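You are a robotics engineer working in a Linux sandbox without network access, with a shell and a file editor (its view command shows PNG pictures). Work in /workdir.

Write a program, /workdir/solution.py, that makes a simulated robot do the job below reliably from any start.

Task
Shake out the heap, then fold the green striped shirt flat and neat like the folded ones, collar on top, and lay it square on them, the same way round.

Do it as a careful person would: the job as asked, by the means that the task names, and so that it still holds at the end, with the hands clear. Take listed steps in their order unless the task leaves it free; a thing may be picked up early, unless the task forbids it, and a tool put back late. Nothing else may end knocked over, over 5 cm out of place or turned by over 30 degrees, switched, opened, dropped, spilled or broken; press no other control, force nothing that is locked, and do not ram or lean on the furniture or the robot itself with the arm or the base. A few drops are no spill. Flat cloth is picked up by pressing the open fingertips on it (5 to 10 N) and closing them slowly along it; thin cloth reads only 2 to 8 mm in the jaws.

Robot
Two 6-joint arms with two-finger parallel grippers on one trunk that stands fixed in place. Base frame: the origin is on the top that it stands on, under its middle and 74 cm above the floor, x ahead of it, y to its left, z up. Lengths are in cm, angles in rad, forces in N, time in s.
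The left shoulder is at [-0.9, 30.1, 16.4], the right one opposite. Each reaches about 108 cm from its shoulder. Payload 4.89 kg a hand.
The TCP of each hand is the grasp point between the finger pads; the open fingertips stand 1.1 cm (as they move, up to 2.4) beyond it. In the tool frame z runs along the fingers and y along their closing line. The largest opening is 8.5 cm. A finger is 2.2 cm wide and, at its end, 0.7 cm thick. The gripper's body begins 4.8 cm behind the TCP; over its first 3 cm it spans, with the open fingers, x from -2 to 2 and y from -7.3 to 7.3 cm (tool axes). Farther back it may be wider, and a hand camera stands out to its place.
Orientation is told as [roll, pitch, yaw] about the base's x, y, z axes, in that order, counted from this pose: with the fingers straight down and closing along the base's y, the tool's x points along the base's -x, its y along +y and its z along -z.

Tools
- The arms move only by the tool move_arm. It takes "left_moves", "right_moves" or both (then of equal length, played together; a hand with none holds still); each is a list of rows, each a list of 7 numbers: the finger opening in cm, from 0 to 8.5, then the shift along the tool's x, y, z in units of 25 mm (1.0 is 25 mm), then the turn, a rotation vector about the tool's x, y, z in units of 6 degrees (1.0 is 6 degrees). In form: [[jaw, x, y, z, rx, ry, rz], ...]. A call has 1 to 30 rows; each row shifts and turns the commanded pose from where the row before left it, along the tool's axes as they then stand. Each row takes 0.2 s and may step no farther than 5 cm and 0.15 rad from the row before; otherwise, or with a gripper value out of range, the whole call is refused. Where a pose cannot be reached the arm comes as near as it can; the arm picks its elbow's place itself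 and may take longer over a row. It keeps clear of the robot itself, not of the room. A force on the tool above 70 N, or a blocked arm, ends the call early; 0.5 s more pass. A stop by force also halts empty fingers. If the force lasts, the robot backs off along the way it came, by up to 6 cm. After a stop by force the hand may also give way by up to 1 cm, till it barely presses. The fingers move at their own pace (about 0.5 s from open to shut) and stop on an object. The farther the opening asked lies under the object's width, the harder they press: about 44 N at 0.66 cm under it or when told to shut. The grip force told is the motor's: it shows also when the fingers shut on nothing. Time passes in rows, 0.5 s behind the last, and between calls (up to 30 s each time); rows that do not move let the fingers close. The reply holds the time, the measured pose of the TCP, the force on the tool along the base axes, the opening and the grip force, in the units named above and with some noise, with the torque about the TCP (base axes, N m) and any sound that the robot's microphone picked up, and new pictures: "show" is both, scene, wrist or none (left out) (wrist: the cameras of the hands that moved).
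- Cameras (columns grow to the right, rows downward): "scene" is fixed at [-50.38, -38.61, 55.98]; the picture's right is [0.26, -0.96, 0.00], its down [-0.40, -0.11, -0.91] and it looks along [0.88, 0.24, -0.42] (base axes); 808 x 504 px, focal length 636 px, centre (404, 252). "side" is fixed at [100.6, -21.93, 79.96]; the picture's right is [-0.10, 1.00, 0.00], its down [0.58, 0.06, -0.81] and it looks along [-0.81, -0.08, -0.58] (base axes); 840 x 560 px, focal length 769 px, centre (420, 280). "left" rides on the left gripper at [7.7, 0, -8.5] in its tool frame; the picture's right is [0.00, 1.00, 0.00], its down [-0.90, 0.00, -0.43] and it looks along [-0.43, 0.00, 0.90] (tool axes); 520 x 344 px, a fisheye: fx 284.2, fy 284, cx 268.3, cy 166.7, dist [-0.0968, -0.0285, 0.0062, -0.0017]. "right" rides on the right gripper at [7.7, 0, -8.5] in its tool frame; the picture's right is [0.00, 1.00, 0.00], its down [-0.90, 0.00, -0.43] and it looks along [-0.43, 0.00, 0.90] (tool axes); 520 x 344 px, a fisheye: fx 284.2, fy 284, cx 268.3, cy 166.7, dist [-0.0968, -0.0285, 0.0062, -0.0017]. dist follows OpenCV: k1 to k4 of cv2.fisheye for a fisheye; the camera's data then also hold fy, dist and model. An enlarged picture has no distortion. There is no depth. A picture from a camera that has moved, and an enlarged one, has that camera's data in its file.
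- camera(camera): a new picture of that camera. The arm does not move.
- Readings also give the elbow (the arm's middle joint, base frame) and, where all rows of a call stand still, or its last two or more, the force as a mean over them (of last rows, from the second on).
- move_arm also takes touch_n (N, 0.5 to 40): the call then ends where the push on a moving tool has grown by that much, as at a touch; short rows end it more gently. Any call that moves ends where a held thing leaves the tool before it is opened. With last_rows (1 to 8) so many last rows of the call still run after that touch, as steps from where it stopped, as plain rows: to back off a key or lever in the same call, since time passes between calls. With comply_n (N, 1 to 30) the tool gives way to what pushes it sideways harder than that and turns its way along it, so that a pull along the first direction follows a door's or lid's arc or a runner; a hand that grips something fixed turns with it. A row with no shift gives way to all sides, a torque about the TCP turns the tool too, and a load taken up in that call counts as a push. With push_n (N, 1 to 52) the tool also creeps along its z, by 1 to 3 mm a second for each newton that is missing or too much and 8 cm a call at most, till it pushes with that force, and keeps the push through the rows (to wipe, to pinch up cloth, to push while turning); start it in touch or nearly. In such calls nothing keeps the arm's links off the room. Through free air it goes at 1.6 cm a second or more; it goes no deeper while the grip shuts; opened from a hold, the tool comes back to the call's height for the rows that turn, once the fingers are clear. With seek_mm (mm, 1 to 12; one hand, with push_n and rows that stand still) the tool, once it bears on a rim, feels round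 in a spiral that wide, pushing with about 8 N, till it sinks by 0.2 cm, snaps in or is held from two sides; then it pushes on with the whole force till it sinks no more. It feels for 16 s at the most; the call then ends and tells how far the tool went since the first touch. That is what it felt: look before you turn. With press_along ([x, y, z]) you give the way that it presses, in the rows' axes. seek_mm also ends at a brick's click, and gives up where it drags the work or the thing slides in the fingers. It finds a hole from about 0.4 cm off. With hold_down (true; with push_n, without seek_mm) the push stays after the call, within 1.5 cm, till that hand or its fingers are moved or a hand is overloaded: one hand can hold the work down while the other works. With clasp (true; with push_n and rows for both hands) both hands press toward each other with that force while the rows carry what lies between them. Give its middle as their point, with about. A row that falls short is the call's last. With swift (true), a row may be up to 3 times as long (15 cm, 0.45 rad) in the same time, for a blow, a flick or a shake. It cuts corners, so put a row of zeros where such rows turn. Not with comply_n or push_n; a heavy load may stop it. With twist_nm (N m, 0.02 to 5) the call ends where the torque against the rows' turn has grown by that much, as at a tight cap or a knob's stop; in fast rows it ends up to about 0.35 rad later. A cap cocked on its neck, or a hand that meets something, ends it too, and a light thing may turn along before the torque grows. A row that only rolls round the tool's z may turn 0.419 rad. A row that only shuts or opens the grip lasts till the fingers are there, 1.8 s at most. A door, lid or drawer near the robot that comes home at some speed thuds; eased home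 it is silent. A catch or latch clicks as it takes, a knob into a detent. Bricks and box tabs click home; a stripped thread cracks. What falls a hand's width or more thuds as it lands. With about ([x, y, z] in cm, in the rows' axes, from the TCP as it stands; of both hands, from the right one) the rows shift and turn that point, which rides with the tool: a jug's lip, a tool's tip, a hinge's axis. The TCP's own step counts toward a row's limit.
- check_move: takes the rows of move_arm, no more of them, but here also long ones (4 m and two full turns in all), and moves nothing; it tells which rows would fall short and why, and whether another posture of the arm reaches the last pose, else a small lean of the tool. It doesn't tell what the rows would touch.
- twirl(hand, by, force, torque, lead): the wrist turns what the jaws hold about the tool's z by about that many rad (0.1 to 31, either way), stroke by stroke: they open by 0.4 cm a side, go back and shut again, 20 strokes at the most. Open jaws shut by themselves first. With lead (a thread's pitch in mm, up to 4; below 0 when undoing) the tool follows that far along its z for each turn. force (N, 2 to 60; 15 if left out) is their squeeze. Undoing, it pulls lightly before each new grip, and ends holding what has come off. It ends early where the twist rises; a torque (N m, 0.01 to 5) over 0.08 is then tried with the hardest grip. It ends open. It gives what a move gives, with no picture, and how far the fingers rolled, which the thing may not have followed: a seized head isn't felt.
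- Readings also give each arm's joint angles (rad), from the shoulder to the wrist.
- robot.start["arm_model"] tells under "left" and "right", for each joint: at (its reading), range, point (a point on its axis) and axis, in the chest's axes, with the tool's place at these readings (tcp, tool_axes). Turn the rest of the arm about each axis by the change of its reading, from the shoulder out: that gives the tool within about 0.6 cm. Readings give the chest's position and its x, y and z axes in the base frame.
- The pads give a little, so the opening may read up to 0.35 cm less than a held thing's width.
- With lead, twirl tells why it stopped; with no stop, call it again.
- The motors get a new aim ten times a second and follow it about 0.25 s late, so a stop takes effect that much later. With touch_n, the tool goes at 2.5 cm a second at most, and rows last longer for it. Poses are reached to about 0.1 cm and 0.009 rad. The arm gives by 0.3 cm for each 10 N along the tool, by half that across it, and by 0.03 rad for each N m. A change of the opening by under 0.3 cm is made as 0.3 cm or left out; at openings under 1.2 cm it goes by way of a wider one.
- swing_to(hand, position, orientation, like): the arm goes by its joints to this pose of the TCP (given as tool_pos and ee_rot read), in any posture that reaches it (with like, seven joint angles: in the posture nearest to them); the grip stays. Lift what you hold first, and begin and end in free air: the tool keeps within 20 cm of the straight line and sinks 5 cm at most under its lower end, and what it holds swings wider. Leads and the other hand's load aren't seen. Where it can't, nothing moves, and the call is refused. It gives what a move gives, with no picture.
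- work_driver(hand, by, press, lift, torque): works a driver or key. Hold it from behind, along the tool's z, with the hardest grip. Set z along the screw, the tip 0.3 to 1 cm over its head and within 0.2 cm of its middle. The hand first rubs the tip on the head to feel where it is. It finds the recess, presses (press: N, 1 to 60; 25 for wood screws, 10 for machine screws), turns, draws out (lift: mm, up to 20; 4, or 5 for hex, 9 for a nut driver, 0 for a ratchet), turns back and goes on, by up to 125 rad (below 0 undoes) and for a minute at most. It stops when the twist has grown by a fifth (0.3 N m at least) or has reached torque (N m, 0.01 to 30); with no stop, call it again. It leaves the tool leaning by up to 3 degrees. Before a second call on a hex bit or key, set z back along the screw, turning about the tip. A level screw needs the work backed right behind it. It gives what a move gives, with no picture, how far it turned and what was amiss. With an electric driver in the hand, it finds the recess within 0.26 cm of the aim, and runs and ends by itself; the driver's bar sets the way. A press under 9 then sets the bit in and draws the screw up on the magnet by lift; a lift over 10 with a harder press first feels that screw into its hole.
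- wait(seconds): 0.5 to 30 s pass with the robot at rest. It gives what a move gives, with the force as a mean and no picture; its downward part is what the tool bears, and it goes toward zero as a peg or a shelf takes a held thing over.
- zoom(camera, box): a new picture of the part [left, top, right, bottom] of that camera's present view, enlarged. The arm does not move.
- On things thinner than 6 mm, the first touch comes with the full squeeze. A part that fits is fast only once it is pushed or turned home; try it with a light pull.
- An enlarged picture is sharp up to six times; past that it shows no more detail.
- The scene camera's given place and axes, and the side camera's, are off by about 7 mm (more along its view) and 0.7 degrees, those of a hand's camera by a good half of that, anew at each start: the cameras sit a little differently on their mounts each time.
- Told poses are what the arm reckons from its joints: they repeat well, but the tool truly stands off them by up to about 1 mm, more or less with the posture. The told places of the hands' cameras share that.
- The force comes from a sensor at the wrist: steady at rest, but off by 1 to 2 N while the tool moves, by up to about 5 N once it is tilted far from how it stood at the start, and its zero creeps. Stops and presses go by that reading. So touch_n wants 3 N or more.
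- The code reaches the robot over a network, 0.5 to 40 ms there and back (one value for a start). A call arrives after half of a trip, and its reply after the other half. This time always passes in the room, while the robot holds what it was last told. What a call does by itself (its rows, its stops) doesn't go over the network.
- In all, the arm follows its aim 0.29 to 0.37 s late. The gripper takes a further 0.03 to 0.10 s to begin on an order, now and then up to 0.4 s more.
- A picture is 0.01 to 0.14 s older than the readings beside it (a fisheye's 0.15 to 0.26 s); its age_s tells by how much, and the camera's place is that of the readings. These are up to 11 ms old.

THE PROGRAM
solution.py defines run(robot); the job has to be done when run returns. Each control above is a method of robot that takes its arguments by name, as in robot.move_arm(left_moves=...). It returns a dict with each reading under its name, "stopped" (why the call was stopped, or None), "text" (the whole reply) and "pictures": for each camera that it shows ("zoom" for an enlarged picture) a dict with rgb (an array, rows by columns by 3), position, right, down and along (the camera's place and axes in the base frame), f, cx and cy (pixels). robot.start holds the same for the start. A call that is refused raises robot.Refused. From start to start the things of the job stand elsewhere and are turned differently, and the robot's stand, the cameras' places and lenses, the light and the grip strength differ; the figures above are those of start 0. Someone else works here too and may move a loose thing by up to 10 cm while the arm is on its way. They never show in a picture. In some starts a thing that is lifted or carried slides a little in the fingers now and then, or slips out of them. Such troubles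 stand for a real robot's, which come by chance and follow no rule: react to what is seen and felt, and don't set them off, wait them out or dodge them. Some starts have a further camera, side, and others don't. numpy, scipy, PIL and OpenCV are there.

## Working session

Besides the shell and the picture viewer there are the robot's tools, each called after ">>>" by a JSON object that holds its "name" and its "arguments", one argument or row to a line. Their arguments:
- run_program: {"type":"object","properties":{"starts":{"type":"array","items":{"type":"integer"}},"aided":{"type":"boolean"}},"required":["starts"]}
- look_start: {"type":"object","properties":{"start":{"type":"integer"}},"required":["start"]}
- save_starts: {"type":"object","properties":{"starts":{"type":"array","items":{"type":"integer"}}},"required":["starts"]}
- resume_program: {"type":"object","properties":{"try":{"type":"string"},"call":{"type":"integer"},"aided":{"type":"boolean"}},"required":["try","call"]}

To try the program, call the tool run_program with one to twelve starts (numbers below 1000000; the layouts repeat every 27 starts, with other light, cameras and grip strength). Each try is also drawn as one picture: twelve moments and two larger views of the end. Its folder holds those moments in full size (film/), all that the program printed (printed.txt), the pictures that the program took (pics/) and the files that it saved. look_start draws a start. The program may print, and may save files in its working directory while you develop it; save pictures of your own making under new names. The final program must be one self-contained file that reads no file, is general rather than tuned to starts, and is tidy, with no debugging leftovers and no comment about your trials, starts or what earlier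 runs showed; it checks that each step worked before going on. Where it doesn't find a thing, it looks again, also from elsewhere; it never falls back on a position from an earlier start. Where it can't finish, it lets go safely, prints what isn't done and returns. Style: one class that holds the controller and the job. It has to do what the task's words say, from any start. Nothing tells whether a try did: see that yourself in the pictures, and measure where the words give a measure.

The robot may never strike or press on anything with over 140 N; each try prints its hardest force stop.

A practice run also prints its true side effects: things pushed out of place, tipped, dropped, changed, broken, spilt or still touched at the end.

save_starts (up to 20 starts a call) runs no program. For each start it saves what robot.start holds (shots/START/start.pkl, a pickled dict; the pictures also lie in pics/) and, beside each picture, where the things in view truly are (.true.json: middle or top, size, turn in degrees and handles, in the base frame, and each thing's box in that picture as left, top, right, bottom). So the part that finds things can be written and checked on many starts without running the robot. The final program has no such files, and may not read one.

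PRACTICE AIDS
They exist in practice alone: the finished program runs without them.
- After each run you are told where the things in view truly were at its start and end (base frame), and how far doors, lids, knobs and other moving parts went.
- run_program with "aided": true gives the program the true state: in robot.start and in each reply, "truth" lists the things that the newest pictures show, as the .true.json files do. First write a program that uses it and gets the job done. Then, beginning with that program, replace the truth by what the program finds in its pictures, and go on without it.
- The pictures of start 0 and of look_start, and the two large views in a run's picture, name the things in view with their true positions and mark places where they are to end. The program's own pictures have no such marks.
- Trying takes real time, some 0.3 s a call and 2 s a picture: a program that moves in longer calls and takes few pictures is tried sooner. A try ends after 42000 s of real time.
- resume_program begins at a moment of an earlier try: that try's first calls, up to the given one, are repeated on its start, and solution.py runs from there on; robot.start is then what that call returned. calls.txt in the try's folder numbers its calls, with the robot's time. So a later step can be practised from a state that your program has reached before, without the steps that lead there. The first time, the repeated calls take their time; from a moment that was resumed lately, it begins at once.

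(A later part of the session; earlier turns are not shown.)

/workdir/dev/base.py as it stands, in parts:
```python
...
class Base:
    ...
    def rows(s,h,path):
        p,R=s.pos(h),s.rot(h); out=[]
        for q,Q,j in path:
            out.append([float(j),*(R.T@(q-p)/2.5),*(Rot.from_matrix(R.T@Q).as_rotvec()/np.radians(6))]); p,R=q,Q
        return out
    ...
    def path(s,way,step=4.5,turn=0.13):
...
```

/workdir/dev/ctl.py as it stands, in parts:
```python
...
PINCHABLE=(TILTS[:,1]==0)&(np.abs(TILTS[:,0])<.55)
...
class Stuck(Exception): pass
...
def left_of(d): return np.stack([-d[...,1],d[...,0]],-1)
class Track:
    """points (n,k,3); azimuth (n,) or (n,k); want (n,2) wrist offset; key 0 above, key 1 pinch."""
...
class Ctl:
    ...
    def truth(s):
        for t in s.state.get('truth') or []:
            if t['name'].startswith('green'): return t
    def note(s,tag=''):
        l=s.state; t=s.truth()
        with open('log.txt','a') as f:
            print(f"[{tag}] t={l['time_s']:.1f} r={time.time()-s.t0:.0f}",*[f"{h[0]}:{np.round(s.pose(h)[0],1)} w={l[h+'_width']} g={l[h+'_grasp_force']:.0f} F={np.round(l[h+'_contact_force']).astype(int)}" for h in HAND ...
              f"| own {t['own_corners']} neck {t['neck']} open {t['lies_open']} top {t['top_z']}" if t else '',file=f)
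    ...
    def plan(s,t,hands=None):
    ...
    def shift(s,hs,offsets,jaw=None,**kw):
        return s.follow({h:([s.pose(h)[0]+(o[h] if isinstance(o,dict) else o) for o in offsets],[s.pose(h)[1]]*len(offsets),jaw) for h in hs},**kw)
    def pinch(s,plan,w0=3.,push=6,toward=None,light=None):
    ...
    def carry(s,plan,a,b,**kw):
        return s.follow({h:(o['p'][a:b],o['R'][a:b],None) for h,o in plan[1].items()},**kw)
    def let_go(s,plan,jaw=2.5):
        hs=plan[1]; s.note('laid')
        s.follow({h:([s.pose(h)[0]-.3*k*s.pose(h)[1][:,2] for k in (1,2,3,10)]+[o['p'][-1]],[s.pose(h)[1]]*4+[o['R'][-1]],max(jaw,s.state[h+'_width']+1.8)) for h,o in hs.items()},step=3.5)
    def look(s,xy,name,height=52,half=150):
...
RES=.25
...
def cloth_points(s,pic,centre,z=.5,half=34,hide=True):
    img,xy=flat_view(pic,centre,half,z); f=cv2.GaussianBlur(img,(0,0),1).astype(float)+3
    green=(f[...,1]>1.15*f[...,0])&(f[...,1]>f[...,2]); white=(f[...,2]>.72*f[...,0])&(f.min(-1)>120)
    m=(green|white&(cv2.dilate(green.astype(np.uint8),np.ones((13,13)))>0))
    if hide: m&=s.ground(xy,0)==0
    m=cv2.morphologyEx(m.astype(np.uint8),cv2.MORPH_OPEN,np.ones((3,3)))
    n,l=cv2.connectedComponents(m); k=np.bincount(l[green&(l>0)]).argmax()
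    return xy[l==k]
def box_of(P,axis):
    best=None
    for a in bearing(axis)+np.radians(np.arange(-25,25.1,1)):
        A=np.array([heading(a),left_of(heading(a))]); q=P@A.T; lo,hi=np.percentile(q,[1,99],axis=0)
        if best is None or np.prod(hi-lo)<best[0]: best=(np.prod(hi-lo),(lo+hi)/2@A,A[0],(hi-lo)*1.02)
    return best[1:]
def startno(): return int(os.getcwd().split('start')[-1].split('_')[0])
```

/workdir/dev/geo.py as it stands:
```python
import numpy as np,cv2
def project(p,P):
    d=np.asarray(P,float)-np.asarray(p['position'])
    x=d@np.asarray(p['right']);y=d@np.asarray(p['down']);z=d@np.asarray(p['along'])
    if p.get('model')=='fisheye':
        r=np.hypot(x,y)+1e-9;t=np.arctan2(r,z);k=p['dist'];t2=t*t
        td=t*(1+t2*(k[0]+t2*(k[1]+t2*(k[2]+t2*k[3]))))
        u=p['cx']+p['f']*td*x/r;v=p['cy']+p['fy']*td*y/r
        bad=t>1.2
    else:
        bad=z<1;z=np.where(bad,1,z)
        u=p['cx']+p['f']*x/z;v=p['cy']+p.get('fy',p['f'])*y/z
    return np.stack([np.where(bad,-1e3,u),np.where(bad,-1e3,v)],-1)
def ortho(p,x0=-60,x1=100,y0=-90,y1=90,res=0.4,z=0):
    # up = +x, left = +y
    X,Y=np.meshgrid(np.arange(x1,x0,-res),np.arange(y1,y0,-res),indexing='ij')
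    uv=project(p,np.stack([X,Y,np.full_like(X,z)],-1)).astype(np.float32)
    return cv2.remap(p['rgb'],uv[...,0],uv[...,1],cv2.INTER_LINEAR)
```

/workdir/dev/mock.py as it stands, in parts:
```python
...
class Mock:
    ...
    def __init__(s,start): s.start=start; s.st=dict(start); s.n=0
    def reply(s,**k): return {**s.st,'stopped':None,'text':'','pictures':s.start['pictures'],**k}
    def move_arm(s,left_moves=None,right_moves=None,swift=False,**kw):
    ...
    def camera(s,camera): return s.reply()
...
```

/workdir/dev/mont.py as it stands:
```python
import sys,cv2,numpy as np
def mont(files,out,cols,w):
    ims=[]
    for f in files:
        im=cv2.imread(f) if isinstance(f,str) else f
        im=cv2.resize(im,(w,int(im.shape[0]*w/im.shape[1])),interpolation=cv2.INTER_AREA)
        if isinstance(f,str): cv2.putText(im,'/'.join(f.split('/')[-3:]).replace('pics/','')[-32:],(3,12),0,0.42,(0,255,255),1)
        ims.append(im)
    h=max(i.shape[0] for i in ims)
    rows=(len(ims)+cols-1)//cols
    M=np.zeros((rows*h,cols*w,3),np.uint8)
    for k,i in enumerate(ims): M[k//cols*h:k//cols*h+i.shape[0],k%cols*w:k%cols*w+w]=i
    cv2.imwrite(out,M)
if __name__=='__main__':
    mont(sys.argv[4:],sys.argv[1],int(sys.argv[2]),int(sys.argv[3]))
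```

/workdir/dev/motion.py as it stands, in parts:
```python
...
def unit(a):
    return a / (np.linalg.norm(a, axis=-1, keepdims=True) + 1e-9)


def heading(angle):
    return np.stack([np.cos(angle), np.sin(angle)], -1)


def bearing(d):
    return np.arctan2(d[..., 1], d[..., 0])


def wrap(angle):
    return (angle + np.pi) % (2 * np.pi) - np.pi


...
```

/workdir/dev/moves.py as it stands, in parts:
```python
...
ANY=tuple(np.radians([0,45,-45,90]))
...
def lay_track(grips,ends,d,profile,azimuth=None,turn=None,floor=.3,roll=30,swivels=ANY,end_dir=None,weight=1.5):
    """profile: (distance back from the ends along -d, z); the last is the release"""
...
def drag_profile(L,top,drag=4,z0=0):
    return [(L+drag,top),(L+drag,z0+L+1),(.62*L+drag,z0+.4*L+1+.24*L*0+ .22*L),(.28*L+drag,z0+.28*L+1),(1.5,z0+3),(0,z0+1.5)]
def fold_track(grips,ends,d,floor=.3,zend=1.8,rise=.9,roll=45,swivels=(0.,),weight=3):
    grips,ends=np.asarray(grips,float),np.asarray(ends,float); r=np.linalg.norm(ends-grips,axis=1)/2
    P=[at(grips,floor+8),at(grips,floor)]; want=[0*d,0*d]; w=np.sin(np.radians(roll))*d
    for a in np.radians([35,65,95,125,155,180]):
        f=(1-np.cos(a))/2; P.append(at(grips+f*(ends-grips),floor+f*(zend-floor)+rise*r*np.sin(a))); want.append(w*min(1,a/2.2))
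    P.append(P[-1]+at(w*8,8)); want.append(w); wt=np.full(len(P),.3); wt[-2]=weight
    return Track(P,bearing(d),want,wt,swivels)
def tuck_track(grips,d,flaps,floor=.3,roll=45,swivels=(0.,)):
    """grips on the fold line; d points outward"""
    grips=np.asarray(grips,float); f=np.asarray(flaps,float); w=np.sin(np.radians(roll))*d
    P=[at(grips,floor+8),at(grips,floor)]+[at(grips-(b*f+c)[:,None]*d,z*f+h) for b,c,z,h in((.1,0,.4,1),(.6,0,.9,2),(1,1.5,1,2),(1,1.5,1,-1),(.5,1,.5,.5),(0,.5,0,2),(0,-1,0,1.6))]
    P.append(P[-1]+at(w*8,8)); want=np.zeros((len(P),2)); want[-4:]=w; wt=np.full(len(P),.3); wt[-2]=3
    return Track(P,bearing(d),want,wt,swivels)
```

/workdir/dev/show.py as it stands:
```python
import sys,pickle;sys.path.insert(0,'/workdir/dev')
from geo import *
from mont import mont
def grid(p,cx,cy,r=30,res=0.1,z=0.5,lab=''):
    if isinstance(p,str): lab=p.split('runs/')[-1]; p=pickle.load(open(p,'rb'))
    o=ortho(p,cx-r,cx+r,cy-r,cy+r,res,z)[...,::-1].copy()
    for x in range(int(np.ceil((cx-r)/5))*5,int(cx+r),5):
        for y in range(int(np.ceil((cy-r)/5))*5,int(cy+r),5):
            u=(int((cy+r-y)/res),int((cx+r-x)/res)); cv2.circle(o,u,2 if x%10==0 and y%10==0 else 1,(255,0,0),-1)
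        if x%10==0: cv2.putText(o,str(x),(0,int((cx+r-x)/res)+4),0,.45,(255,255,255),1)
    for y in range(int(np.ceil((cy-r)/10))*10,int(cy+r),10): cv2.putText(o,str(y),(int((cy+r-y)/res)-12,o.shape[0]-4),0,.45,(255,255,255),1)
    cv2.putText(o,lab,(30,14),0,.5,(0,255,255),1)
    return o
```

```bash
cd /workdir; python3 - <<'E'
s=open('dev/moves.py').read()
s=s.replace("(.62*L+drag,z0+.4*L+1+.24*L*0+ .22*L)","(.62*L+drag,z0+.62*L+1)")
s=s.replace("((.1,0,.4,1),(.6,0,.9,2),(1,1.5,1,2),(1,1.5,1,-1),(.5,1,.5,.5),(0,.5,0,2),(0,-1,0,1.6))","((.4,0,.4,1),(1,1,1,2),(1,1.5,1,-.5),(.5,1,.5,.5),(0,1,0,2),(0,.3,0,1.6))")
open('dev/moves.py','w').write(s)
E
cat > solution.py <<'E'
import sys; sys.path.insert(0,'/workdir/dev')
from moves import *
import traceback
MOCK='mock' in os.getcwd()
def run(robot):
    s=Ctl(robot)
    try: job(s)
    except Exception: print(traceback.format_exc()[-400:])
def do(s,t,name,w0=3.,shake=False,hands=None,step=4.3,**kw):
    t0=time.time(); p=s.plan(t,hands)
    if p is None: raise Stuck('no plan '+name)
    msg=f"{name} cost {p[0]:.1f} cpu {time.time()-t0:.1f} "+' '.join(f"{h} {np.degrees(o['layer'][0]):.0f} {o['tilt'][1]} {o['tilt'][-2]}" for h,o in p[1].items())
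    print(msg) if MOCK else s.note(msg)
    s.pinch(p,w0,**kw); n=len(t.points); a=2
    if hasattr(t,'hang'):
        s.carry(p,2,t.hang+1,step=4.8); a=t.hang+1
        if shake: s.shift(list(p[1]),[-10*UP,0*UP,-10*UP,0*UP,0*UP],step=14,swift=True)
        s.note('hang'); s.robot.camera(camera='side')
    s.carry(p,a,n-1,step=step); s.let_go(p); s.robot.camera(camera='side')
def job(s):
    v=startno()//27; t=s.truth(); c=vec(*t['centre'][:2]); S=np.array(t['own_corners'])[2:,:2]
    pc=vec(25,5.3); pn=heading(np.radians(220)); s.pile=(pc,pn); X=vec(1,0); Y=vec(0,1)
    G=S+2*unit(c-S)
    d=X if v==5 else -X; e=vec(68 if v==5 else 36,-34)
    do(s,lay_track(G,[e+19.5*Y,e-19.5*Y],d,drag_profile(29,45,4),roll=15,weight=.3),'P1',3.5,shake=True,hands=[HANDS])
    s.look(vec(54,-34),'P1'); t=s.truth(); C=np.array(t['own_corners'])[:,:2]; neck=vec(*t['neck'][:2])
    if MOCK: C=np.array([[62,-50],[60,-19]]) if v<5 else np.array([[43,-50],[43,-19]]); neck=vec(58,-34)
    b=unit(C[1]-C[0]); a=left_of(b)*(-1 if v==5 else 1); up=v>=3
    o=vec(72 if up else 30,-37); A=-X if up else X
    if v==5:
        G=np.array([neck+4.3*a+10.5*b,neck+4.3*a-10.5*b]); e=o+39*A
        do(s,lay_track(G,[e+10.5*Y,e-10.5*Y],A,drag_profile(38,46,5),swivels=(0.,)),'X',3.,hands=[HANDS],light=.15)
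    else:
        G=np.array([C[1]-2.3*b+2.2*a,C[0]+2.3*b+2.2*a]); w=np.linalg.norm(G[0]-G[1])/2+.2; e=o+3*A
        do(s,lay_track(G,[e+w*Y,e-w*Y],-A,drag_profile(39,46,5),roll=[30,45,0,30,45][v]),'P2',3.,hands=[HANDS])
    pic=s.look(o+22*A,'P2'); t=s.truth(); C=np.array(t['own_corners'])[:,:2]; neck=vec(*t['neck'][:2])
    if not MOCK:
        A=unit(neck-C[:2].mean(0)); m=C[:2].mean(0); o=neck-A*np.linalg.norm(neck-m)
        P=cloth_points(s,pic,o+22*A); top=np.percentile((P-o)@A,99.7)
    else: top=42.5
    B=left_of(A); W=lambda u,w:o+u*A+w*B
    s.note(f'frame {o} {A} top {top}')
    for side in (1,-1):
        if MOCK: sl=W(30,22*side); edge=15.7
        else:
            C=np.array(s.truth()['own_corners'])[:,:2]; sl=C[2:][np.argmax(side*(C[2:]-o)@B)]; edge=np.max(side*(C[:2]-o)@B)
        if v<3:
            w0=2.6 if v!=1 else 3; us,vs=(sl-o)@A,side*(sl-o)@B
            uv=np.array([[3.,edge-1.8],[us-.3,vs-2.5] if v<2 else [35,14.2]])
            inner=uv[:,1]-(1 if v==1 else w0/2-.2)
            G=[W(u,side*x) for u,x in uv]; E=[W(u,side*(2*8.7-x+1.2-(1 if v==1 else 0))) for u,x in zip(uv[:,0],inner)]
            do(s,fold_track(G,E,-side*B,roll=[45,45,15][v],swivels=(np.pi/2 if v==1 else 0.,)),'side',w0,toward=None if v==1 else -side*B,step=2.5)
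        elif v==4:
            G=np.array([W(3,9*side),W(37,9*side)])
            tr=lay_track(G,G-side*B*.5,side*B,[(3,33),(4,30),(11,23.5),(17.5,17),(17.5,15),(11,10.5),(5,5.5),(1,2.3),(0,1.8)],swivels=(0.,),roll=45)
            do(s,tr,'ulay',3.,step=3); break
        else:
            G=[W(3,9*side),W(36,9*side)]
            do(s,tuck_track(G,side*B,[6,10.5],roll=45 if v==3 else 30),'tuck',3.,toward=-side*B,step=2.5)
        if side==1: s.look(W(22,0),'P3')
    pic=s.look(W(22,0),'P4')
    if not MOCK:
        m,A,size=box_of(cloth_points(s,pic,W(22,0),z=1.),A); B=left_of(A); top=size[0]; o=m-A*top/2; s.note(f'strip {m} {A} {size}')
    pb=left_of(pn); fold=pc-pn*11.4; uf=top-22.5
    def to_pile(G,A,up,L,inside,w0,name,floor=.6):
        # A: direction from the fold to the collar; up: collar half on top
        e=fold+pn*inside; sgn=1 if up else -1
        if len(G)==2:
            w=np.linalg.norm(G[0]-G[1])/2; E=[e+pb*w*sgn,e-pb*w*sgn]; tr=[lay_track(G,E,-pn,drag_profile(L,L+10,2,5.3),floor=floor,swivels=(0.,),roll=30)]
        else:
            turn=wrap(bearing(pn)-bearing(A*sgn)); tr=[lay_track(G,[e],-pn,drag_profile(L,L+10,2,5.3),azimuth=bearing(A),turn=turn,floor=floor,swivels=(0.,),roll=45)]
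        do(s,tr[0],name,w0,step=3.5)
    if v<2:
        if v==0: ug=top-4; G=[W(ug,6.5),W(ug,-6.5)]; ue=2*(uf+0)-(ug-1.3)+1.3+4; d=-A
        else: ug=3; G=[W(ug,6.5),W(ug,-6.5)]; ue=2*uf-(ug+1.3)-1.3; d=A
        if v==0: ue=(uf+2)-22.5+4+1.3
        do(s,fold_track(G,[W(ue,6.5),W(ue,-6.5)],d,floor=.6,zend=2.8,rise=.8,roll=45),'half',3.5,toward=d,step=3.5)
        cen=W(uf+2-11 if v==0 else uf+11,0); pic=s.look(cen,'P5')
        if MOCK: m,size=cen,(22.5,18)
        else: m,A,size=box_of(cloth_points(s,pic,cen,z=1.5),A); B=left_of(A); s.note(f'pack {m} {A} {size}')
        if v==0: to_pile(np.array([m+A*(size[0]/2-2.7)]),-A,True,18,4.5,5.,'pile',1.3)
        else:
            g=m-A*(size[0]/2-2.7); to_pile(np.array([g+6.3*B,g-6.3*B]),A,False,18,4.5,5.,'pile',1.3)
    elif v==2:
        ug=top-4; G=np.array([W(ug,6.5),W(ug,-6.5)]); L=ug-1.7; e=pc+pn*(11.4-5); hem=2*22.3-5-1.5-L
        pr=[(b-5,z) for b,z in ((hem-2,L+9),(hem-2,L+5.5),(13,5.5+L-(13-hem)),(21,5.5+L-(21-hem)),(19,18),(13,13),(8,9.5),(5,8))]
        do(s,lay_track(G,[e-pb*6.5,e+pb*6.5],pn,pr,floor=.6,swivels=(0.,),roll=45),'ulay',3.5,step=3.5)
    else:
        ug=uf-.5
        to_pile(np.array([W(ug,6.3),W(ug,-6.3)] if v==3 else [W(ug,0)]),A,True,21,1.8,4.,'pile')
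    s.look(pc,'end',height=45)
E
sed -i "s/'pictures':s.start\['pictures'\],/'pictures':s.start['pictures'],'truth':s.start['truth'],/" dev/mock.py; python3 dev/mock.py 15 42 69 96 123 150 2>&1 | cut -c1-200
```

```text
start 15
P1 cost 0.6 cpu 0.0 left 0 [-15.   0.] [  0. -15.] right 0 [0. 0.] [0. 0.]
P2 cost 1.6 cpu 0.0 left 0 [0. 0.] [-15. -30.] right 0 [0. 0.] [ 15. -15.]
side cost 1.5 cpu 0.0 left 0 [0. 0.] [-15.  15.] right 0 [0. 0.] [ 0. 45.]
15][v],swivels=(np.pi/2 if v==1 else 0.,)),'side',w0,toward=None if v==1 else -side*B,step=2.5)
    ~~^^^^^^^^^^^^^^^^^^^^^^^^^^^^^^^^^^^^^^^^^^^^^^^^^^^^^^^^^^^^^^^^^^^^^^^^^^^^^^^^^^^^^^^^^^^^^^^^^^^^^^^^^^^^^^^^^^^^^^^^^^^^^^^^^^^^^
  File "/workdir/solution.py", line 11, in do
    if p is None: raise Stuck('no plan '+name)
                  ^^^^^^^^^^^^^^^^^^^^^^^^^^^^
ctl.Stuck: no plan side

   time 60.4
start 42
P1 cost 0.6 cpu 0.0 left 0 [-15.   0.] [  0. -15.] right 0 [0. 0.] [0. 0.]
P2 cost 2.0 cpu 0.0 left 0 [0. 0.] [-15. -30.] right 0 [0. 0.] [ 15. -15.]
side cost 3.4 cpu 0.0 left 90 [0. 0.] [15. 15.] right 90 [0. 0.] [45.  0.]
side cost 3.1 cpu 0.0 left 90 [30.  0.] [45.  0.] right 90 [15.  0.] [45.  0.]
half cost 3.7 cpu 0.0 left 0 [-30.   0.] [-30.  15.] right 0 [15.  0.] [ 0. 45.]
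pile cost 2.0 cpu 0.1 left 0 [-30.   0.] [-15.  15.] right 0 [0. 0.] [ 0. 30.]
   time 123.6
start 69
P1 cost 0.6 cpu 0.0 left 0 [-15.   0.] [  0. -15.] right 0 [0. 0.] [0. 0.]
P2 cost 0.8 cpu 0.0 left 0 [0. 0.] [0. 0.] right 0 [0. 0.] [0. 0.]
side cost 0.5 cpu 0.0 left 0 [0. 0.] [-15.  15.] right 0 [0. 0.] [ 0. 15.]
15][v],swivels=(np.pi/2 if v==1 else 0.,)),'side',w0,toward=None if v==1 else -side*B,step=2.5)
    ~~^^^^^^^^^^^^^^^^^^^^^^^^^^^^^^^^^^^^^^^^^^^^^^^^^^^^^^^^^^^^^^^^^^^^^^^^^^^^^^^^^^^^^^^^^^^^^^^^^^^^^^^^^^^^^^^^^^^^^^^^^^^^^^^^^^^^^
  File "/workdir/solution.py", line 11, in do
    if p is None: raise Stuck('no plan '+name)
                  ^^^^^^^^^^^^^^^^^^^^^^^^^^^^
ctl.Stuck: no plan side

   time 55.0
start 96
P1 cost 0.6 cpu 0.0 left 0 [-15.   0.] [  0. -15.] right 0 [0. 0.] [0. 0.]
P2 cost 1.0 cpu 0.0 left 0 [0. 0.] [-15.  15.] right 0 [0. 0.] [ 0. 30.]
"/workdir/solution.py", line 59, in job
    do(s,tuck_track(G,side*B,[6,10.5],roll=45 if v==3 else 30),'tuck',3.,toward=-side*B,step=2.5)
    ~~^^^^^^^^^^^^^^^^^^^^^^^^^^^^^^^^^^^^^^^^^^^^^^^^^^^^^^^^^^^^^^^^^^^^^^^^^^^^^^^^^^^^^^^^^^^
  File "/workdir/solution.py", line 11, in do
    if p is None: raise Stuck('no plan '+name)
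                  ^^^^^^^^^^^^^^^^^^^^^^^^^^^^
ctl.Stuck: no plan tuck

   time 41.5
start 123
P1 cost 0.6 cpu 0.0 left 0 [-15.   0.] [  0. -15.] right 0 [0. 0.] [0. 0.]
P2 cost 1.5 cpu 0.0 left 0 [0. 0.] [-30.  30.] right 0 [0. 0.] [ 0. 45.]
Traceback (most recent call last):
  File "/workdir/solution.py", line 7, in run
    try: job(s)
         ~~~^^^
  File "/workdir/solution.py", line 56, in job
    do(s,tr,'ulay',3.,step=3); break
    ~~^^^^^^^^^^^^^^^^^^^^^^^
  File "/workdir/solution.py", line 11, in do
    if p is None: raise Stuck('no plan '+name)
                  ^^^^^^^^^^^^^^^^^^^^^^^^^^^^
ctl.Stuck: no plan ulay

   time 43.1
start 150
P1 cost 0.4 cpu 0.0 left 0 [-15.   0.] [0. 0.] right 0 [0. 0.] [ 0. 15.]
X cost 1.8 cpu 0.0 left 0 [0. 0.] [-15. -15.] right 0 [0. 0.] [0. 0.]
"/workdir/solution.py", line 59, in job
    do(s,tuck_track(G,side*B,[6,10.5],roll=45 if v==3 else 30),'tuck',3.,toward=-side*B,step=2.5)
    ~~^^^^^^^^^^^^^^^^^^^^^^^^^^^^^^^^^^^^^^^^^^^^^^^^^^^^^^^^^^^^^^^^^^^^^^^^^^^^^^^^^^^^^^^^^^^
  File "/workdir/solution.py", line 11, in do
    if p is None: raise Stuck('no plan '+name)
                  ^^^^^^^^^^^^^^^^^^^^^^^^^^^^
ctl.Stuck: no plan tuck

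   time 40.4
```

```bash
cd /workdir; python3 - <<'E'
s=open('solution.py').read()
s=s.replace("o=vec(72 if up else 30,-37); A=-X if up else X","A=heading(np.radians(-50))*(-1 if up else 1); o=vec(54,-35)-21*A; Y=heading(np.radians(40))")
s=s.replace("traceback.format_exc()[-400:]","traceback.format_exc()[-(60 if MOCK else 400):]")
open('solution.py','w').write(s)
E
python3 dev/mock.py 15 42 69 96 123 150 2>&1 | cut -c1-200
```

```text
start 15
P1 cost 0.6 cpu 0.0 left 0 [-15.   0.] [  0. -15.] right 0 [0. 0.] [0. 0.]
         ^^^^^^^^^^^^^^^^^^^^^^^^^^^^
ctl.Stuck: no plan P2

   time 20.9
start 42
P1 cost 0.6 cpu 0.0 left 0 [-15.   0.] [  0. -15.] right 0 [0. 0.] [0. 0.]
         ^^^^^^^^^^^^^^^^^^^^^^^^^^^^
ctl.Stuck: no plan P2

   time 20.9
start 69
P1 cost 0.6 cpu 0.0 left 0 [-15.   0.] [  0. -15.] right 0 [0. 0.] [0. 0.]
         ^^^^^^^^^^^^^^^^^^^^^^^^^^^^
ctl.Stuck: no plan P2

   time 20.9
start 96
P1 cost 0.6 cpu 0.0 left 0 [-15.   0.] [  0. -15.] right 0 [0. 0.] [0. 0.]
         ^^^^^^^^^^^^^^^^^^^^^^^^^^^^
ctl.Stuck: no plan P2

   time 20.9
start 123
P1 cost 0.6 cpu 0.0 left 0 [-15.   0.] [  0. -15.] right 0 [0. 0.] [0. 0.]
         ^^^^^^^^^^^^^^^^^^^^^^^^^^^^
ctl.Stuck: no plan P2

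   time 20.9
start 150
P1 cost 0.4 cpu 0.0 left 0 [-15.   0.] [0. 0.] right 0 [0. 0.] [ 0. 15.]
          ^^^^^^^^^^^^^^^^^^^^^^^^^^^^
ctl.Stuck: no plan X

   time 21.5
```

```bash
cd /workdir; cat > /tmp/t.py <<'E'
import sys; sys.path.insert(0,'/workdir/dev')
from moves import *
class R: start=pickle.load(open('/workdir/shots/15/start.pkl','rb'))
s=Ctl(R); s.pile=(vec(25,5.3),heading(np.radians(220)))
# which two-hand configurations are feasible: centre x line angle, at table and at hang height
for z in (1,46):
  print('z',z,'(line angle from left hand to right hand; -90 = along y)')
  for c in [(30,-20),(40,-20),(54,-35),(70,-50),(70,-30),(50,0),(30,-35)]:
    out=[]
    for a in range(-200,21,20):
        r=14*heading(np.radians(a)); P=np.array([at([c-r,c+r],z)]*3)
        import ctl; keep=ctl.PINCHABLE.copy()
        if z>5: ctl.PINCHABLE[:]=True
        p=s.plan(Track(P,np.radians(a+90),swivels=ANY),[HANDS]); ctl.PINCHABLE[:]=keep
        out.append(f'{a}:'+('-' if p is None else f'{p[0]:.0f}'))
    print(c,*out)
E
python3 /tmp/t.py
```

```text
z 1 (line angle from left hand to right hand; -90 = along y)
(30, -20) -200:0 -180:0 -160:1 -140:0 -120:0 -100:1 -80:0 -60:0 -40:0 -20:0 0:1 20:1
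(40, -20) -200:0 -180:0 -160:0 -140:0 -120:0 -100:0 -80:0 -60:0 -40:0 -20:0 0:0 20:0
(54, -35) -200:1 -180:1 -160:1 -140:0 -120:0 -100:0 -80:0 -60:0 -40:0 -20:0 0:0 20:0
(70, -50) -200:- -180:- -160:- -140:- -120:- -100:1 -80:1 -60:1 -40:1 -20:1 0:- 20:-
(70, -30) -200:- -180:- -160:1 -140:1 -120:1 -100:0 -80:0 -60:0 -40:0 -20:0 0:0 20:1
(50, 0) -200:0 -180:0 -160:0 -140:0 -120:0 -100:0 -80:0 -60:0 -40:0 -20:0 0:0 20:0
(30, -35) -200:2 -180:2 -160:- -140:2 -120:1 -100:1 -80:0 -60:2 -40:3 -20:- 0:4 20:3
z 46 (line angle from left hand to right hand; -90 = along y)
(30, -20) -200:0 -180:0 -160:0 -140:1 -120:0 -100:0 -80:0 -60:0 -40:0 -20:0 0:0 20:0
(40, -20) -200:0 -180:1 -160:0 -140:0 -120:0 -100:0 -80:0 -60:0 -40:0 -20:0 0:0 20:0
(54, -35) -200:3 -180:2 -160:2 -140:2 -120:1 -100:0 -80:0 -60:0 -40:0 -20:1 0:1 20:2
(70, -50) -200:- -180:- -160:- -140:- -120:- -100:3 -80:2 -60:3 -40:2 -20:3 0:- 20:-
(70, -30) -200:- -180:- -160:3 -140:2 -120:2 -100:1 -80:1 -60:1 -40:1 -20:1 0:1 20:2
(50, 0) -200:0 -180:0 -160:0 -140:0 -120:0 -100:0 -80:0 -60:0 -40:0 -20:0 0:0 20:0
(30, -35) -200:2 -180:2 -160:2 -140:1 -120:1 -100:0 -80:0 -60:0 -40:0 -20:0 0:0 20:1
```

```bash
cd /workdir; sed -i 's/A=heading(np.radians(-50))\*(-1 if up else 1); o=vec(54,-35)-21\*A; Y=heading(np.radians(40))/A=heading(np.radians(-22))*(-1 if up else 1); o=vec(51,-31)-21*A; Y=heading(np.radians(68))/' solution.py; python3 dev/mock.py 15 42 69 96 123 150 2>&1 | cut -c1-200
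```

```text
start 15
P1 cost 0.6 cpu 0.0 left 0 [-15.   0.] [  0. -15.] right 0 [0. 0.] [0. 0.]
P2 cost 1.6 cpu 0.0 left 0 [0. 0.] [  0. -30.] right 0 [0. 0.] [-30. -15.]
side cost 0.9 cpu 0.0 left 0 [0. 0.] [ 0. 30.] right 0 [0. 0.] [ 0. 45.]
   call 23 row 4 of 6 ('w2', 'up') -0.5
side cost 1.3 cpu 0.0 left 0 [15.  0.] [ 0. 45.] right 0 [15.  0.] [ 0. 45.]
       ^^^^^^^^^^^^^^^^^^^^^^^^^^^^
ctl.Stuck: no plan half

   time 75.5
start 42
P1 cost 0.6 cpu 0.0 left 0 [-15.   0.] [  0. -15.] right 0 [0. 0.] [0. 0.]
P2 cost 2.0 cpu 0.0 left 0 [0. 0.] [  0. -30.] right 0 [0. 0.] [-30. -15.]
side cost 2.6 cpu 0.0 left 90 [0. 0.] [30. 15.] right 90 [0. 0.] [45.  0.]
side cost 2.3 cpu 0.0 left 90 [15.  0.] [45.  0.] right 90 [0. 0.] [45.  0.]
half cost 3.8 cpu 0.1 left 0 [-30.   0.] [-15.   0.] right 0 [0. 0.] [ 0. 45.]
pile cost 2.0 cpu 0.1 left 0 [-30.   0.] [-15.  15.] right 0 [0. 0.] [ 0. 30.]
   time 120.8
start 69
P1 cost 0.6 cpu 0.0 left 0 [-15.   0.] [  0. -15.] right 0 [0. 0.] [0. 0.]
P2 cost 1.2 cpu 0.0 left 0 [0. 0.] [0. 0.] right 0 [0. 0.] [ 0. 15.]
side cost 0.2 cpu 0.0 left 0 [0. 0.] [ 0. 15.] right 0 [0. 0.] [ 0. 15.]
side cost 0.7 cpu 0.0 left 0 [15.  0.] [ 0. 15.] right 0 [0. 0.] [ 0. 15.]
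       ^^^^^^^^^^^^^^^^^^^^^^^^^^^^
ctl.Stuck: no plan ulay

   time 67.5
start 96
P1 cost 0.6 cpu 0.0 left 0 [-15.   0.] [  0. -15.] right 0 [0. 0.] [0. 0.]
P2 cost 1.7 cpu 0.0 left 0 [0. 0.] [-30.   0.] right 0 [0. 0.] [ 0. 30.]
tuck cost 6.7 cpu 0.0 right 0 [0. 0.] [ 15. -15.] left 0 [-15.   0.] [0. 0.]
tuck cost 0.3 cpu 0.0 right 0 [0. 0.] [ 0. 45.] left 0 [0. 0.] [ 0. 45.]
pile cost 1.5 cpu 0.1 right 0 [-15.   0.] [-15. -45.] left 0 [15.  0.] [  0. -30.]
   time 101.7
start 123
P1 cost 0.6 cpu 0.0 left 0 [-15.   0.] [  0. -15.] right 0 [0. 0.] [0. 0.]
P2 cost 2.3 cpu 0.0 left 0 [0. 0.] [-30.   0.] right 0 [0. 0.] [ 0. 45.]
ulay cost 4.7 cpu 0.0 right 0 [15.  0.] [ 15. -15.] left 0 [0. 0.] [0. 0.]
pile cost 0.1 cpu 0.0 right 0 [0. 0.] [  0. -45.]
   time 84.7
start 150
P1 cost 0.4 cpu 0.0 left 0 [-15.   0.] [0. 0.] right 0 [0. 0.] [ 0. 15.]
X cost 1.6 cpu 0.0 left 0 [0. 0.] [-15. -30.] right 0 [0. 0.] [-30. -30.]
tuck cost 4.0 cpu 0.0 right 0 [0. 0.] [ 15. -15.] left 0 [-15.   0.] [0. 0.]
tuck cost 0.2 cpu 0.0 right 0 [0. 0.] [ 0. 30.] left 0 [0. 0.] [ 0. 30.]
pile cost 0.2 cpu 0.0 right 0 [0. 0.] [  0. -45.]
   time 96.2
```

```bash
cd /workdir; python3 - <<'E'
s=open('solution.py').read()
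s=s.replace("A=heading(np.radians(-22))*(-1 if up else 1); o=vec(51,-31)-21*A; Y=heading(np.radians(68))","cx,cy,an=eval(os.environ['CFG']) if 'CFG' in os.environ else CFG[v]; A=heading(np.radians(an))*(-1 if up else 1); o=vec(cx,cy)-21*A; Y=heading(np.radians(an+90))")
s=s.replace("def run(robot):","CFG=[(51,-31,-22)]*6\ndef run(robot):")
open('solution.py','w').write(s)
E
for c in 48,-30,-10 46,-30,-25 50,-27,-30 52,-27,-15 52,-26,-38; do echo == $c; CFG=$c python3 dev/mock.py 15 69 96 123 2>&1 | awk '/^start/{printf "\n%s:",$2} /cost/{printf " %s=%s",$1,$3} /Stuck/{printf " FAIL %s",$4} /call/{printf " [c]"}'; echo; done
```

```text
== 48,-30,-10

15: P1=0.6 P2=1.8 side=1.0 side=1.6 half=4.9 [c] pile=0.1
69: P1=0.6 P2=0.9 side=0.3 side=0.7 ulay=3.1
96: P1=0.6 P2=1.0 FAIL tuck
123: P1=0.6 P2=1.4 ulay=6.6 pile=0.2
== 46,-30,-25

15: P1=0.6 P2=1.9 side=0.9 FAIL side
69: P1=0.6 P2=1.2 side=0.1 FAIL side
96: P1=0.6 P2=1.4 FAIL tuck
123: P1=0.6 P2=2.0 ulay=5.7 pile=0.2
== 50,-27,-30

15: P1=0.6 P2=1.4 side=0.5 side=1.1 FAIL half
69: P1=0.6 P2=1.2 side=0.2 side=0.5 FAIL ulay
96: P1=0.6 P2=1.7 tuck=5.7 [c] tuck=0.3 pile=1.6
123: P1=0.6 P2=2.5 ulay=3.3 pile=0.2
== 52,-27,-15

15: P1=0.6 P2=1.5 side=0.5 side=0.7 half=2.8 pile=0.1
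69: P1=0.6 P2=0.9 side=0.2 side=0.4 ulay=3.1
96: P1=0.6 P2=1.1 tuck=6.2 [c] tuck=0.3 pile=1.6
123: P1=0.6 P2=1.7 ulay=5.0 [c] [c] pile=0.2
== 52,-26,-38

15: P1=0.6 FAIL P2
69: P1=0.6 FAIL P2
96: P1=0.6 P2=1.7 tuck=3.7 tuck=0.3 pile=1.5
123: P1=0.6 P2=2.5 ulay=2.3 pile=0.2
```

```bash
cd /workdir; sed -i 's/^CFG=.*/CFG=[(51,-28.3,-15)]*3+[(52,-26,-38)]*3/' solution.py; python3 dev/mock.py 15 42 69 96 123 150 2>&1 | awk '/^start/{printf "\n%s:",$2} /cost/{printf " %s=%s",$1,$3} /Stuck|Error/{printf " FAIL %s",$0} /call/{printf " [%s]",$0}'
```

```text
15: P1=0.6 P2=1.4 side=0.8 side=0.8 half=3.8 pile=0.1
42: P1=0.6 P2=1.9 side=2.6 side=2.3 half=3.2 pile=2.2
69: P1=0.6 P2=0.9 side=0.2 side=0.4 ulay=3.1
96: P1=0.6 P2=1.7 tuck=3.7 tuck=0.3 pile=1.5
123: P1=0.6 P2=2.5 ulay=2.3 pile=0.2
150: P1=0.4 FAIL ctl.Stuck: no plan X
```

```bash
cd /workdir; sed -i 's/^CFG=.*/CFG=[(51,-28.3,-15)]*3+[(52,-26,-38)]*2+[(51,-28,-26)]/' solution.py; python3 dev/mock.py 150 2>&1 | awk '/^start/{printf "\n%s:",$2} /cost/{printf " %s=%s",$1,$3} /Stuck|Error/{printf " FAIL %s",$0} /call/{printf " [%s]",$0}'; python3 - <<'E'
import sys; sys.path.insert(0,'/workdir/dev')
from moves import *
class S: pile=None; ground=Ctl.ground
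P=cloth_points(S(),pickle.load(open('runs/010_start15/top.pkl','rb')),vec(50,-33)); print(len(P)*RES*RES,box_of(P,vec(1,0)))
E
cp solution.py dev/batch3.py
```

```text
150: P1=0.4 X=1.3 tuck=4.2 [   call 22 row 4 of 7 ('w3', 'fore') -2.0] tuck=0.2 pile=0.2954.0625 (array([ 46.98821855, -34.92413187]), array([0.99862953, 0.05233596]), array([29.10022402, 39.76178311]))
```

```bash
cd /workdir; for c in 52,-26,-32 50,-25,-33 53,-27,-30; do CFG=$c python3 dev/mock.py 150 2>&1 | awk '/^start/{printf "\n%s:",$2} /cost/{printf " %s=%s",$1,$3} /Stuck|Error/{printf " FAIL %s",$0} /call/{printf " [%s]",$0}'; done
```

```text
150: P1=0.4 X=1.2 tuck=3.5 tuck=0.2 pile=0.2
150: P1=0.4 X=1.5 tuck=3.6 tuck=0.2 pile=0.2
150: P1=0.4 FAIL ctl.Stuck: no plan X
```

```bash
cd /workdir; sed -i 's/(51,-28,-26)/(52,-26,-32)/' solution.py; cp solution.py dev/batch3.py
```

```text
(no output)
```

>>> {"name": "run_program", "arguments": {
  "starts": [15,42,69,96,123,150],
  "aided": true
}}

```text
start 15: the program ran to its end; ended at 127 s after 61 calls; force stops 0; side effects: none; picture: runs/011_start15/film.png
truly, at the start (base frame, cm): green striped shirt middle [58.0, -27.9, 3.2], its own corners (two of the hem, then the upper outer ends) [[64.6, -23.5, 0.1], [58.7, -27.8, 0.1], [48.7, -21.8, 0.1], [66.6, -31.8, 0.1]], the middle of its top edge [49.6, -30.2, 0.5], 20% lying open; folded striped shirt middle [25.0, 5.3, 3.9], turned 130.0 degrees
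truly, at the end (base frame, cm): green striped shirt middle [22.4, 3.2, 7.3], its own corners (two of the hem, then the upper outer ends) [[27.3, -2.2, 5.1], [21.3, 2.8, 5.1], [11.3, 4.5, 5.5], [19.6, -9.0, 4.7]], the middle of its top edge [14.5, 3.3, 6.9], 23% lying open; folded striped shirt middle [25.0, 5.4, 3.9], turned 130.0 degrees; folded striped shirt middle [25.1, 6.2, 1.8], turned 127.0 degrees; shirt board middle [24.6, 5.6, 2.3], turned 129.0 degrees

start 42: the program ran to its end; ended at 137 s after 63 calls; force stops 0; side effects: none; picture: runs/011_start42/film.png
truly, at the start (base frame, cm): green striped shirt middle [58.0, -27.9, 3.2], its own corners (two of the hem, then the upper outer ends) [[64.6, -23.5, 0.1], [58.7, -27.8, 0.1], [48.7, -21.8, 0.1], [66.6, -31.8, 0.1]], the middle of its top edge [49.6, -30.2, 0.5], 20% lying open; folded striped shirt middle [25.0, 5.3, 3.9], turned 130.0 degrees; folded striped shirt middle [25.1, 6.2, 1.8], turned 127.0 degrees
truly, at the end (base frame, cm): green striped shirt middle [24.2, 3.0, 6.1], its own corners (two of the hem, then the upper outer ends) [[24.7, -8.1, 4.5], [17.8, 10.8, 5.6], [9.2, 8.1, 1.9], [20.3, -3.5, 5.0]], the middle of its top edge [20.5, -7.5, 3.5], 34% lying open; folded striped shirt middle [25.0, 5.4, 3.9], turned 130.0 degrees; folded striped shirt middle [25.1, 6.2, 1.8], turned 127.0 degrees; shirt board middle [24.6, 5.6, 2.3], turned 129.0 degrees

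start 69: the program ran to its end; ended at 78 s after 41 calls; force stops 0; side effects: none; picture: runs/011_start69/film.png
truly, at the start (base frame, cm): green striped shirt middle [58.0, -27.9, 3.2], its own corners (two of the hem, then the upper outer ends) [[64.6, -23.5, 0.1], [58.7, -27.8, 0.1], [48.7, -21.8, 0.1], [66.6, -31.8, 0.1]], the middle of its top edge [49.6, -30.2, 0.5], 20% lying open; folded striped shirt middle [25.0, 5.3, 3.9], turned 130.0 degrees; folded striped shirt middle [25.1, 6.2, 1.8], turned 127.0 degrees; shirt board middle [24.6, 5.6, 2.3], turned 129.0 degrees
truly, at the end (base frame, cm): green striped shirt middle [50.3, -27.7, 0.7], its own corners (two of the hem, then the upper outer ends) [[30.0, -30.7, 3.1], [38.6, -15.9, 3.3], [62.2, -8.5, 0.7], [52.7, -51.1, 0.2]], the middle of its top edge [70.0, -32.4, 0.7], 72% lying open; folded striped shirt middle [25.0, 5.3, 3.9], turned 130.0 degrees; folded striped shirt middle [25.1, 6.2, 1.8], turned 127.0 degrees
~~~^^^
  File "solution.py", line 88, in job
    do(s,lay_track(G,[e-pb*6.5,e+pb*6.5],pn,pr,floor=.6,swivels=(0.,),roll=45),'ulay',3.5,step=3.5)
    ~~^^^^^^^^^^^^^^^^^^^^^^^^^^^^^^^^^^^^^^^^^^^^^^^^^^^^^^^^^^^^^^^^^^^^^^^^^^^^^^^^^^^^^^^^^^^^^
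  File "solution.py", line 12, in do
    if p is None: raise Stuck('no plan '+name)
                  ^^^^^^^^^^^^^^^^^^^^^^^^^^^^
ctl.Stuck: no plan ulay

start 96: the program ran to its end; ended at 108 s after 52 calls; force stops 0; side effects: none; picture: runs/011_start96/film.png
truly, at the start (base frame, cm): green striped shirt middle [58.0, -27.9, 3.2], its own corners (two of the hem, then the upper outer ends) [[64.6, -23.5, 0.1], [58.7, -27.8, 0.1], [48.7, -21.8, 0.1], [66.6, -31.8, 0.1]], the middle of its top edge [49.6, -30.2, 0.5], 20% lying open; folded striped shirt middle [25.0, 5.3, 3.9], turned 130.0 degrees; folded striped shirt middle [25.1, 6.2, 1.8], turned 127.0 degrees; shirt board middle [24.6, 5.6, 2.3], turned 129.0 degrees
truly, at the end (base frame, cm): green striped shirt middle [25.0, 6.3, 6.4], its own corners (two of the hem, then the upper outer ends) [[26.7, -3.3, 6.1], [17.3, 13.6, 1.3], [16.9, 8.4, 5.8], [24.1, 0.3, 5.2]], the middle of its top edge [15.7, -2.4, 4.6], 34% lying open; folded striped shirt middle [25.0, 5.4, 3.9], turned 130.0 degrees; folded striped shirt middle [25.1, 6.2, 1.8], turned 127.0 degrees; shirt board middle [24.6, 5.6, 2.3], turned 129.0 degrees

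start 123: the program ran to its end; ended at 86 s after 45 calls; force stops 0; side effects: none; picture: runs/011_start123/film.png
truly, at the start (base frame, cm): green striped shirt middle [58.0, -27.9, 3.2], its own corners (two of the hem, then the upper outer ends) [[64.6, -23.5, 0.1], [58.7, -27.8, 0.1], [48.7, -21.8, 0.1], [66.6, -31.8, 0.1]], the middle of its top edge [49.6, -30.2, 0.5], 20% lying open; folded striped shirt middle [25.0, 5.3, 3.9], turned 130.0 degrees; folded striped shirt middle [25.1, 6.2, 1.8], turned 127.0 degrees; shirt board middle [24.6, 5.6, 2.3], turned 129.0 degrees
truly, at the end (base frame, cm): green striped shirt middle [22.1, -0.2, 7.6], its own corners (two of the hem, then the upper outer ends) [[24.3, -7.4, 5.8], [26.2, 3.6, 5.4], [22.4, -4.0, 5.5], [22.2, -8.3, 5.4]], the middle of its top edge [15.6, -7.7, 2.9], 22% lying open; folded striped shirt middle [25.0, 5.4, 3.9], turned 130.0 degrees; folded striped shirt middle [25.1, 6.2, 1.8], turned 127.0 degrees; shirt board middle [24.6, 5.6, 2.3], turned 129.0 degrees

start 150: the program ran to its end; ended at 103 s after 51 calls; force stops 1, the hardest at 81 N; side effects: none; picture: runs/011_start150/film.png
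truly, at the start (base frame, cm): green striped shirt middle [58.0, -27.9, 3.2], its own corners (two of the hem, then the upper outer ends) [[64.6, -23.5, 0.1], [58.7, -27.8, 0.1], [48.7, -21.8, 0.1], [66.6, -31.8, 0.1]], the middle of its top edge [49.6, -30.2, 0.5], 20% lying open; folded striped shirt middle [25.0, 5.3, 3.9], turned 130.0 degrees; folded striped shirt middle [25.1, 6.2, 1.8], turned 127.0 degrees; shirt board middle [24.6, 5.6, 2.3], turned 129.0 degrees
truly, at the end (base frame, cm): green striped shirt middle [23.5, 1.4, 7.0], its own corners (two of the hem, then the upper outer ends) [[24.1, 3.0, 5.8], [26.3, 6.9, 6.5], [16.1, 3.5, 5.1], [15.8, -11.7, 0.2]], the middle of its top edge [26.7, -8.0, 3.3], 29% lying open; folded striped shirt middle [25.0, 3.9, 3.9], turned 129.0 degrees; folded striped shirt middle [25.0, 4.9, 1.8], turned 126.0 degrees; shirt board middle [24.6, 5.5, 2.3], turned 128.0 degrees
```

```bash
cd /workdir; cat > dev/stages.py <<'E'
import sys,glob,os; sys.path.insert(0,'/workdir/dev')
from show import *
# usage: run starts(comma) out [res]
run=sys.argv[1]; rows=[]; res=float(sys.argv[4]) if len(sys.argv)>4 else .22
for n in sys.argv[2].split(','):
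    ims=[]
    for f in sorted(glob.glob(f'/workdir/runs/{run}_start{n}/[0-9][0-9]_*.pkl')):
        p=pickle.load(open(f,'rb')); c=np.array(p['position'])+np.array(p['along'])*p['position'][2]/-p['along'][2]
        end='end' in f
        ims.append(grid(p,c[0],c[1],30*(.66 if end else 1),res*(.66 if end else 1),6.5 if end else .5,lab=n+' '+os.path.basename(f)[:-4]))
    k=min(i.shape[0] for i in ims); rows.append(np.hstack([i[:k,:k] for i in ims]))
w=max(r.shape[1] for r in rows)
cv2.imwrite(sys.argv[3],np.vstack([np.pad(r,((0,0),(0,w-r.shape[1]),(0,0))) for r in rows]),[1,88])
E
python3 dev/stages.py 011 15,42,69 dev/m1.jpg .2; python3 dev/stages.py 011 96,123,150 dev/m2.jpg .2; tail -qn1 runs/011*/log.txt | cut -c1-40
```

```text
[look end] t=86.3 r=3349  | own [[24.3, 
[look end] t=127.4 r=3851  | own [[27.3,
[look end] t=102.9 r=3463  | own [[24.1,
[look end] t=137.3 r=4068  | own [[24.7,
[strip [ 51.46772429 -25.55694068] [ 0.7
[look end] t=107.6 r=3678  | own [[26.7,
```

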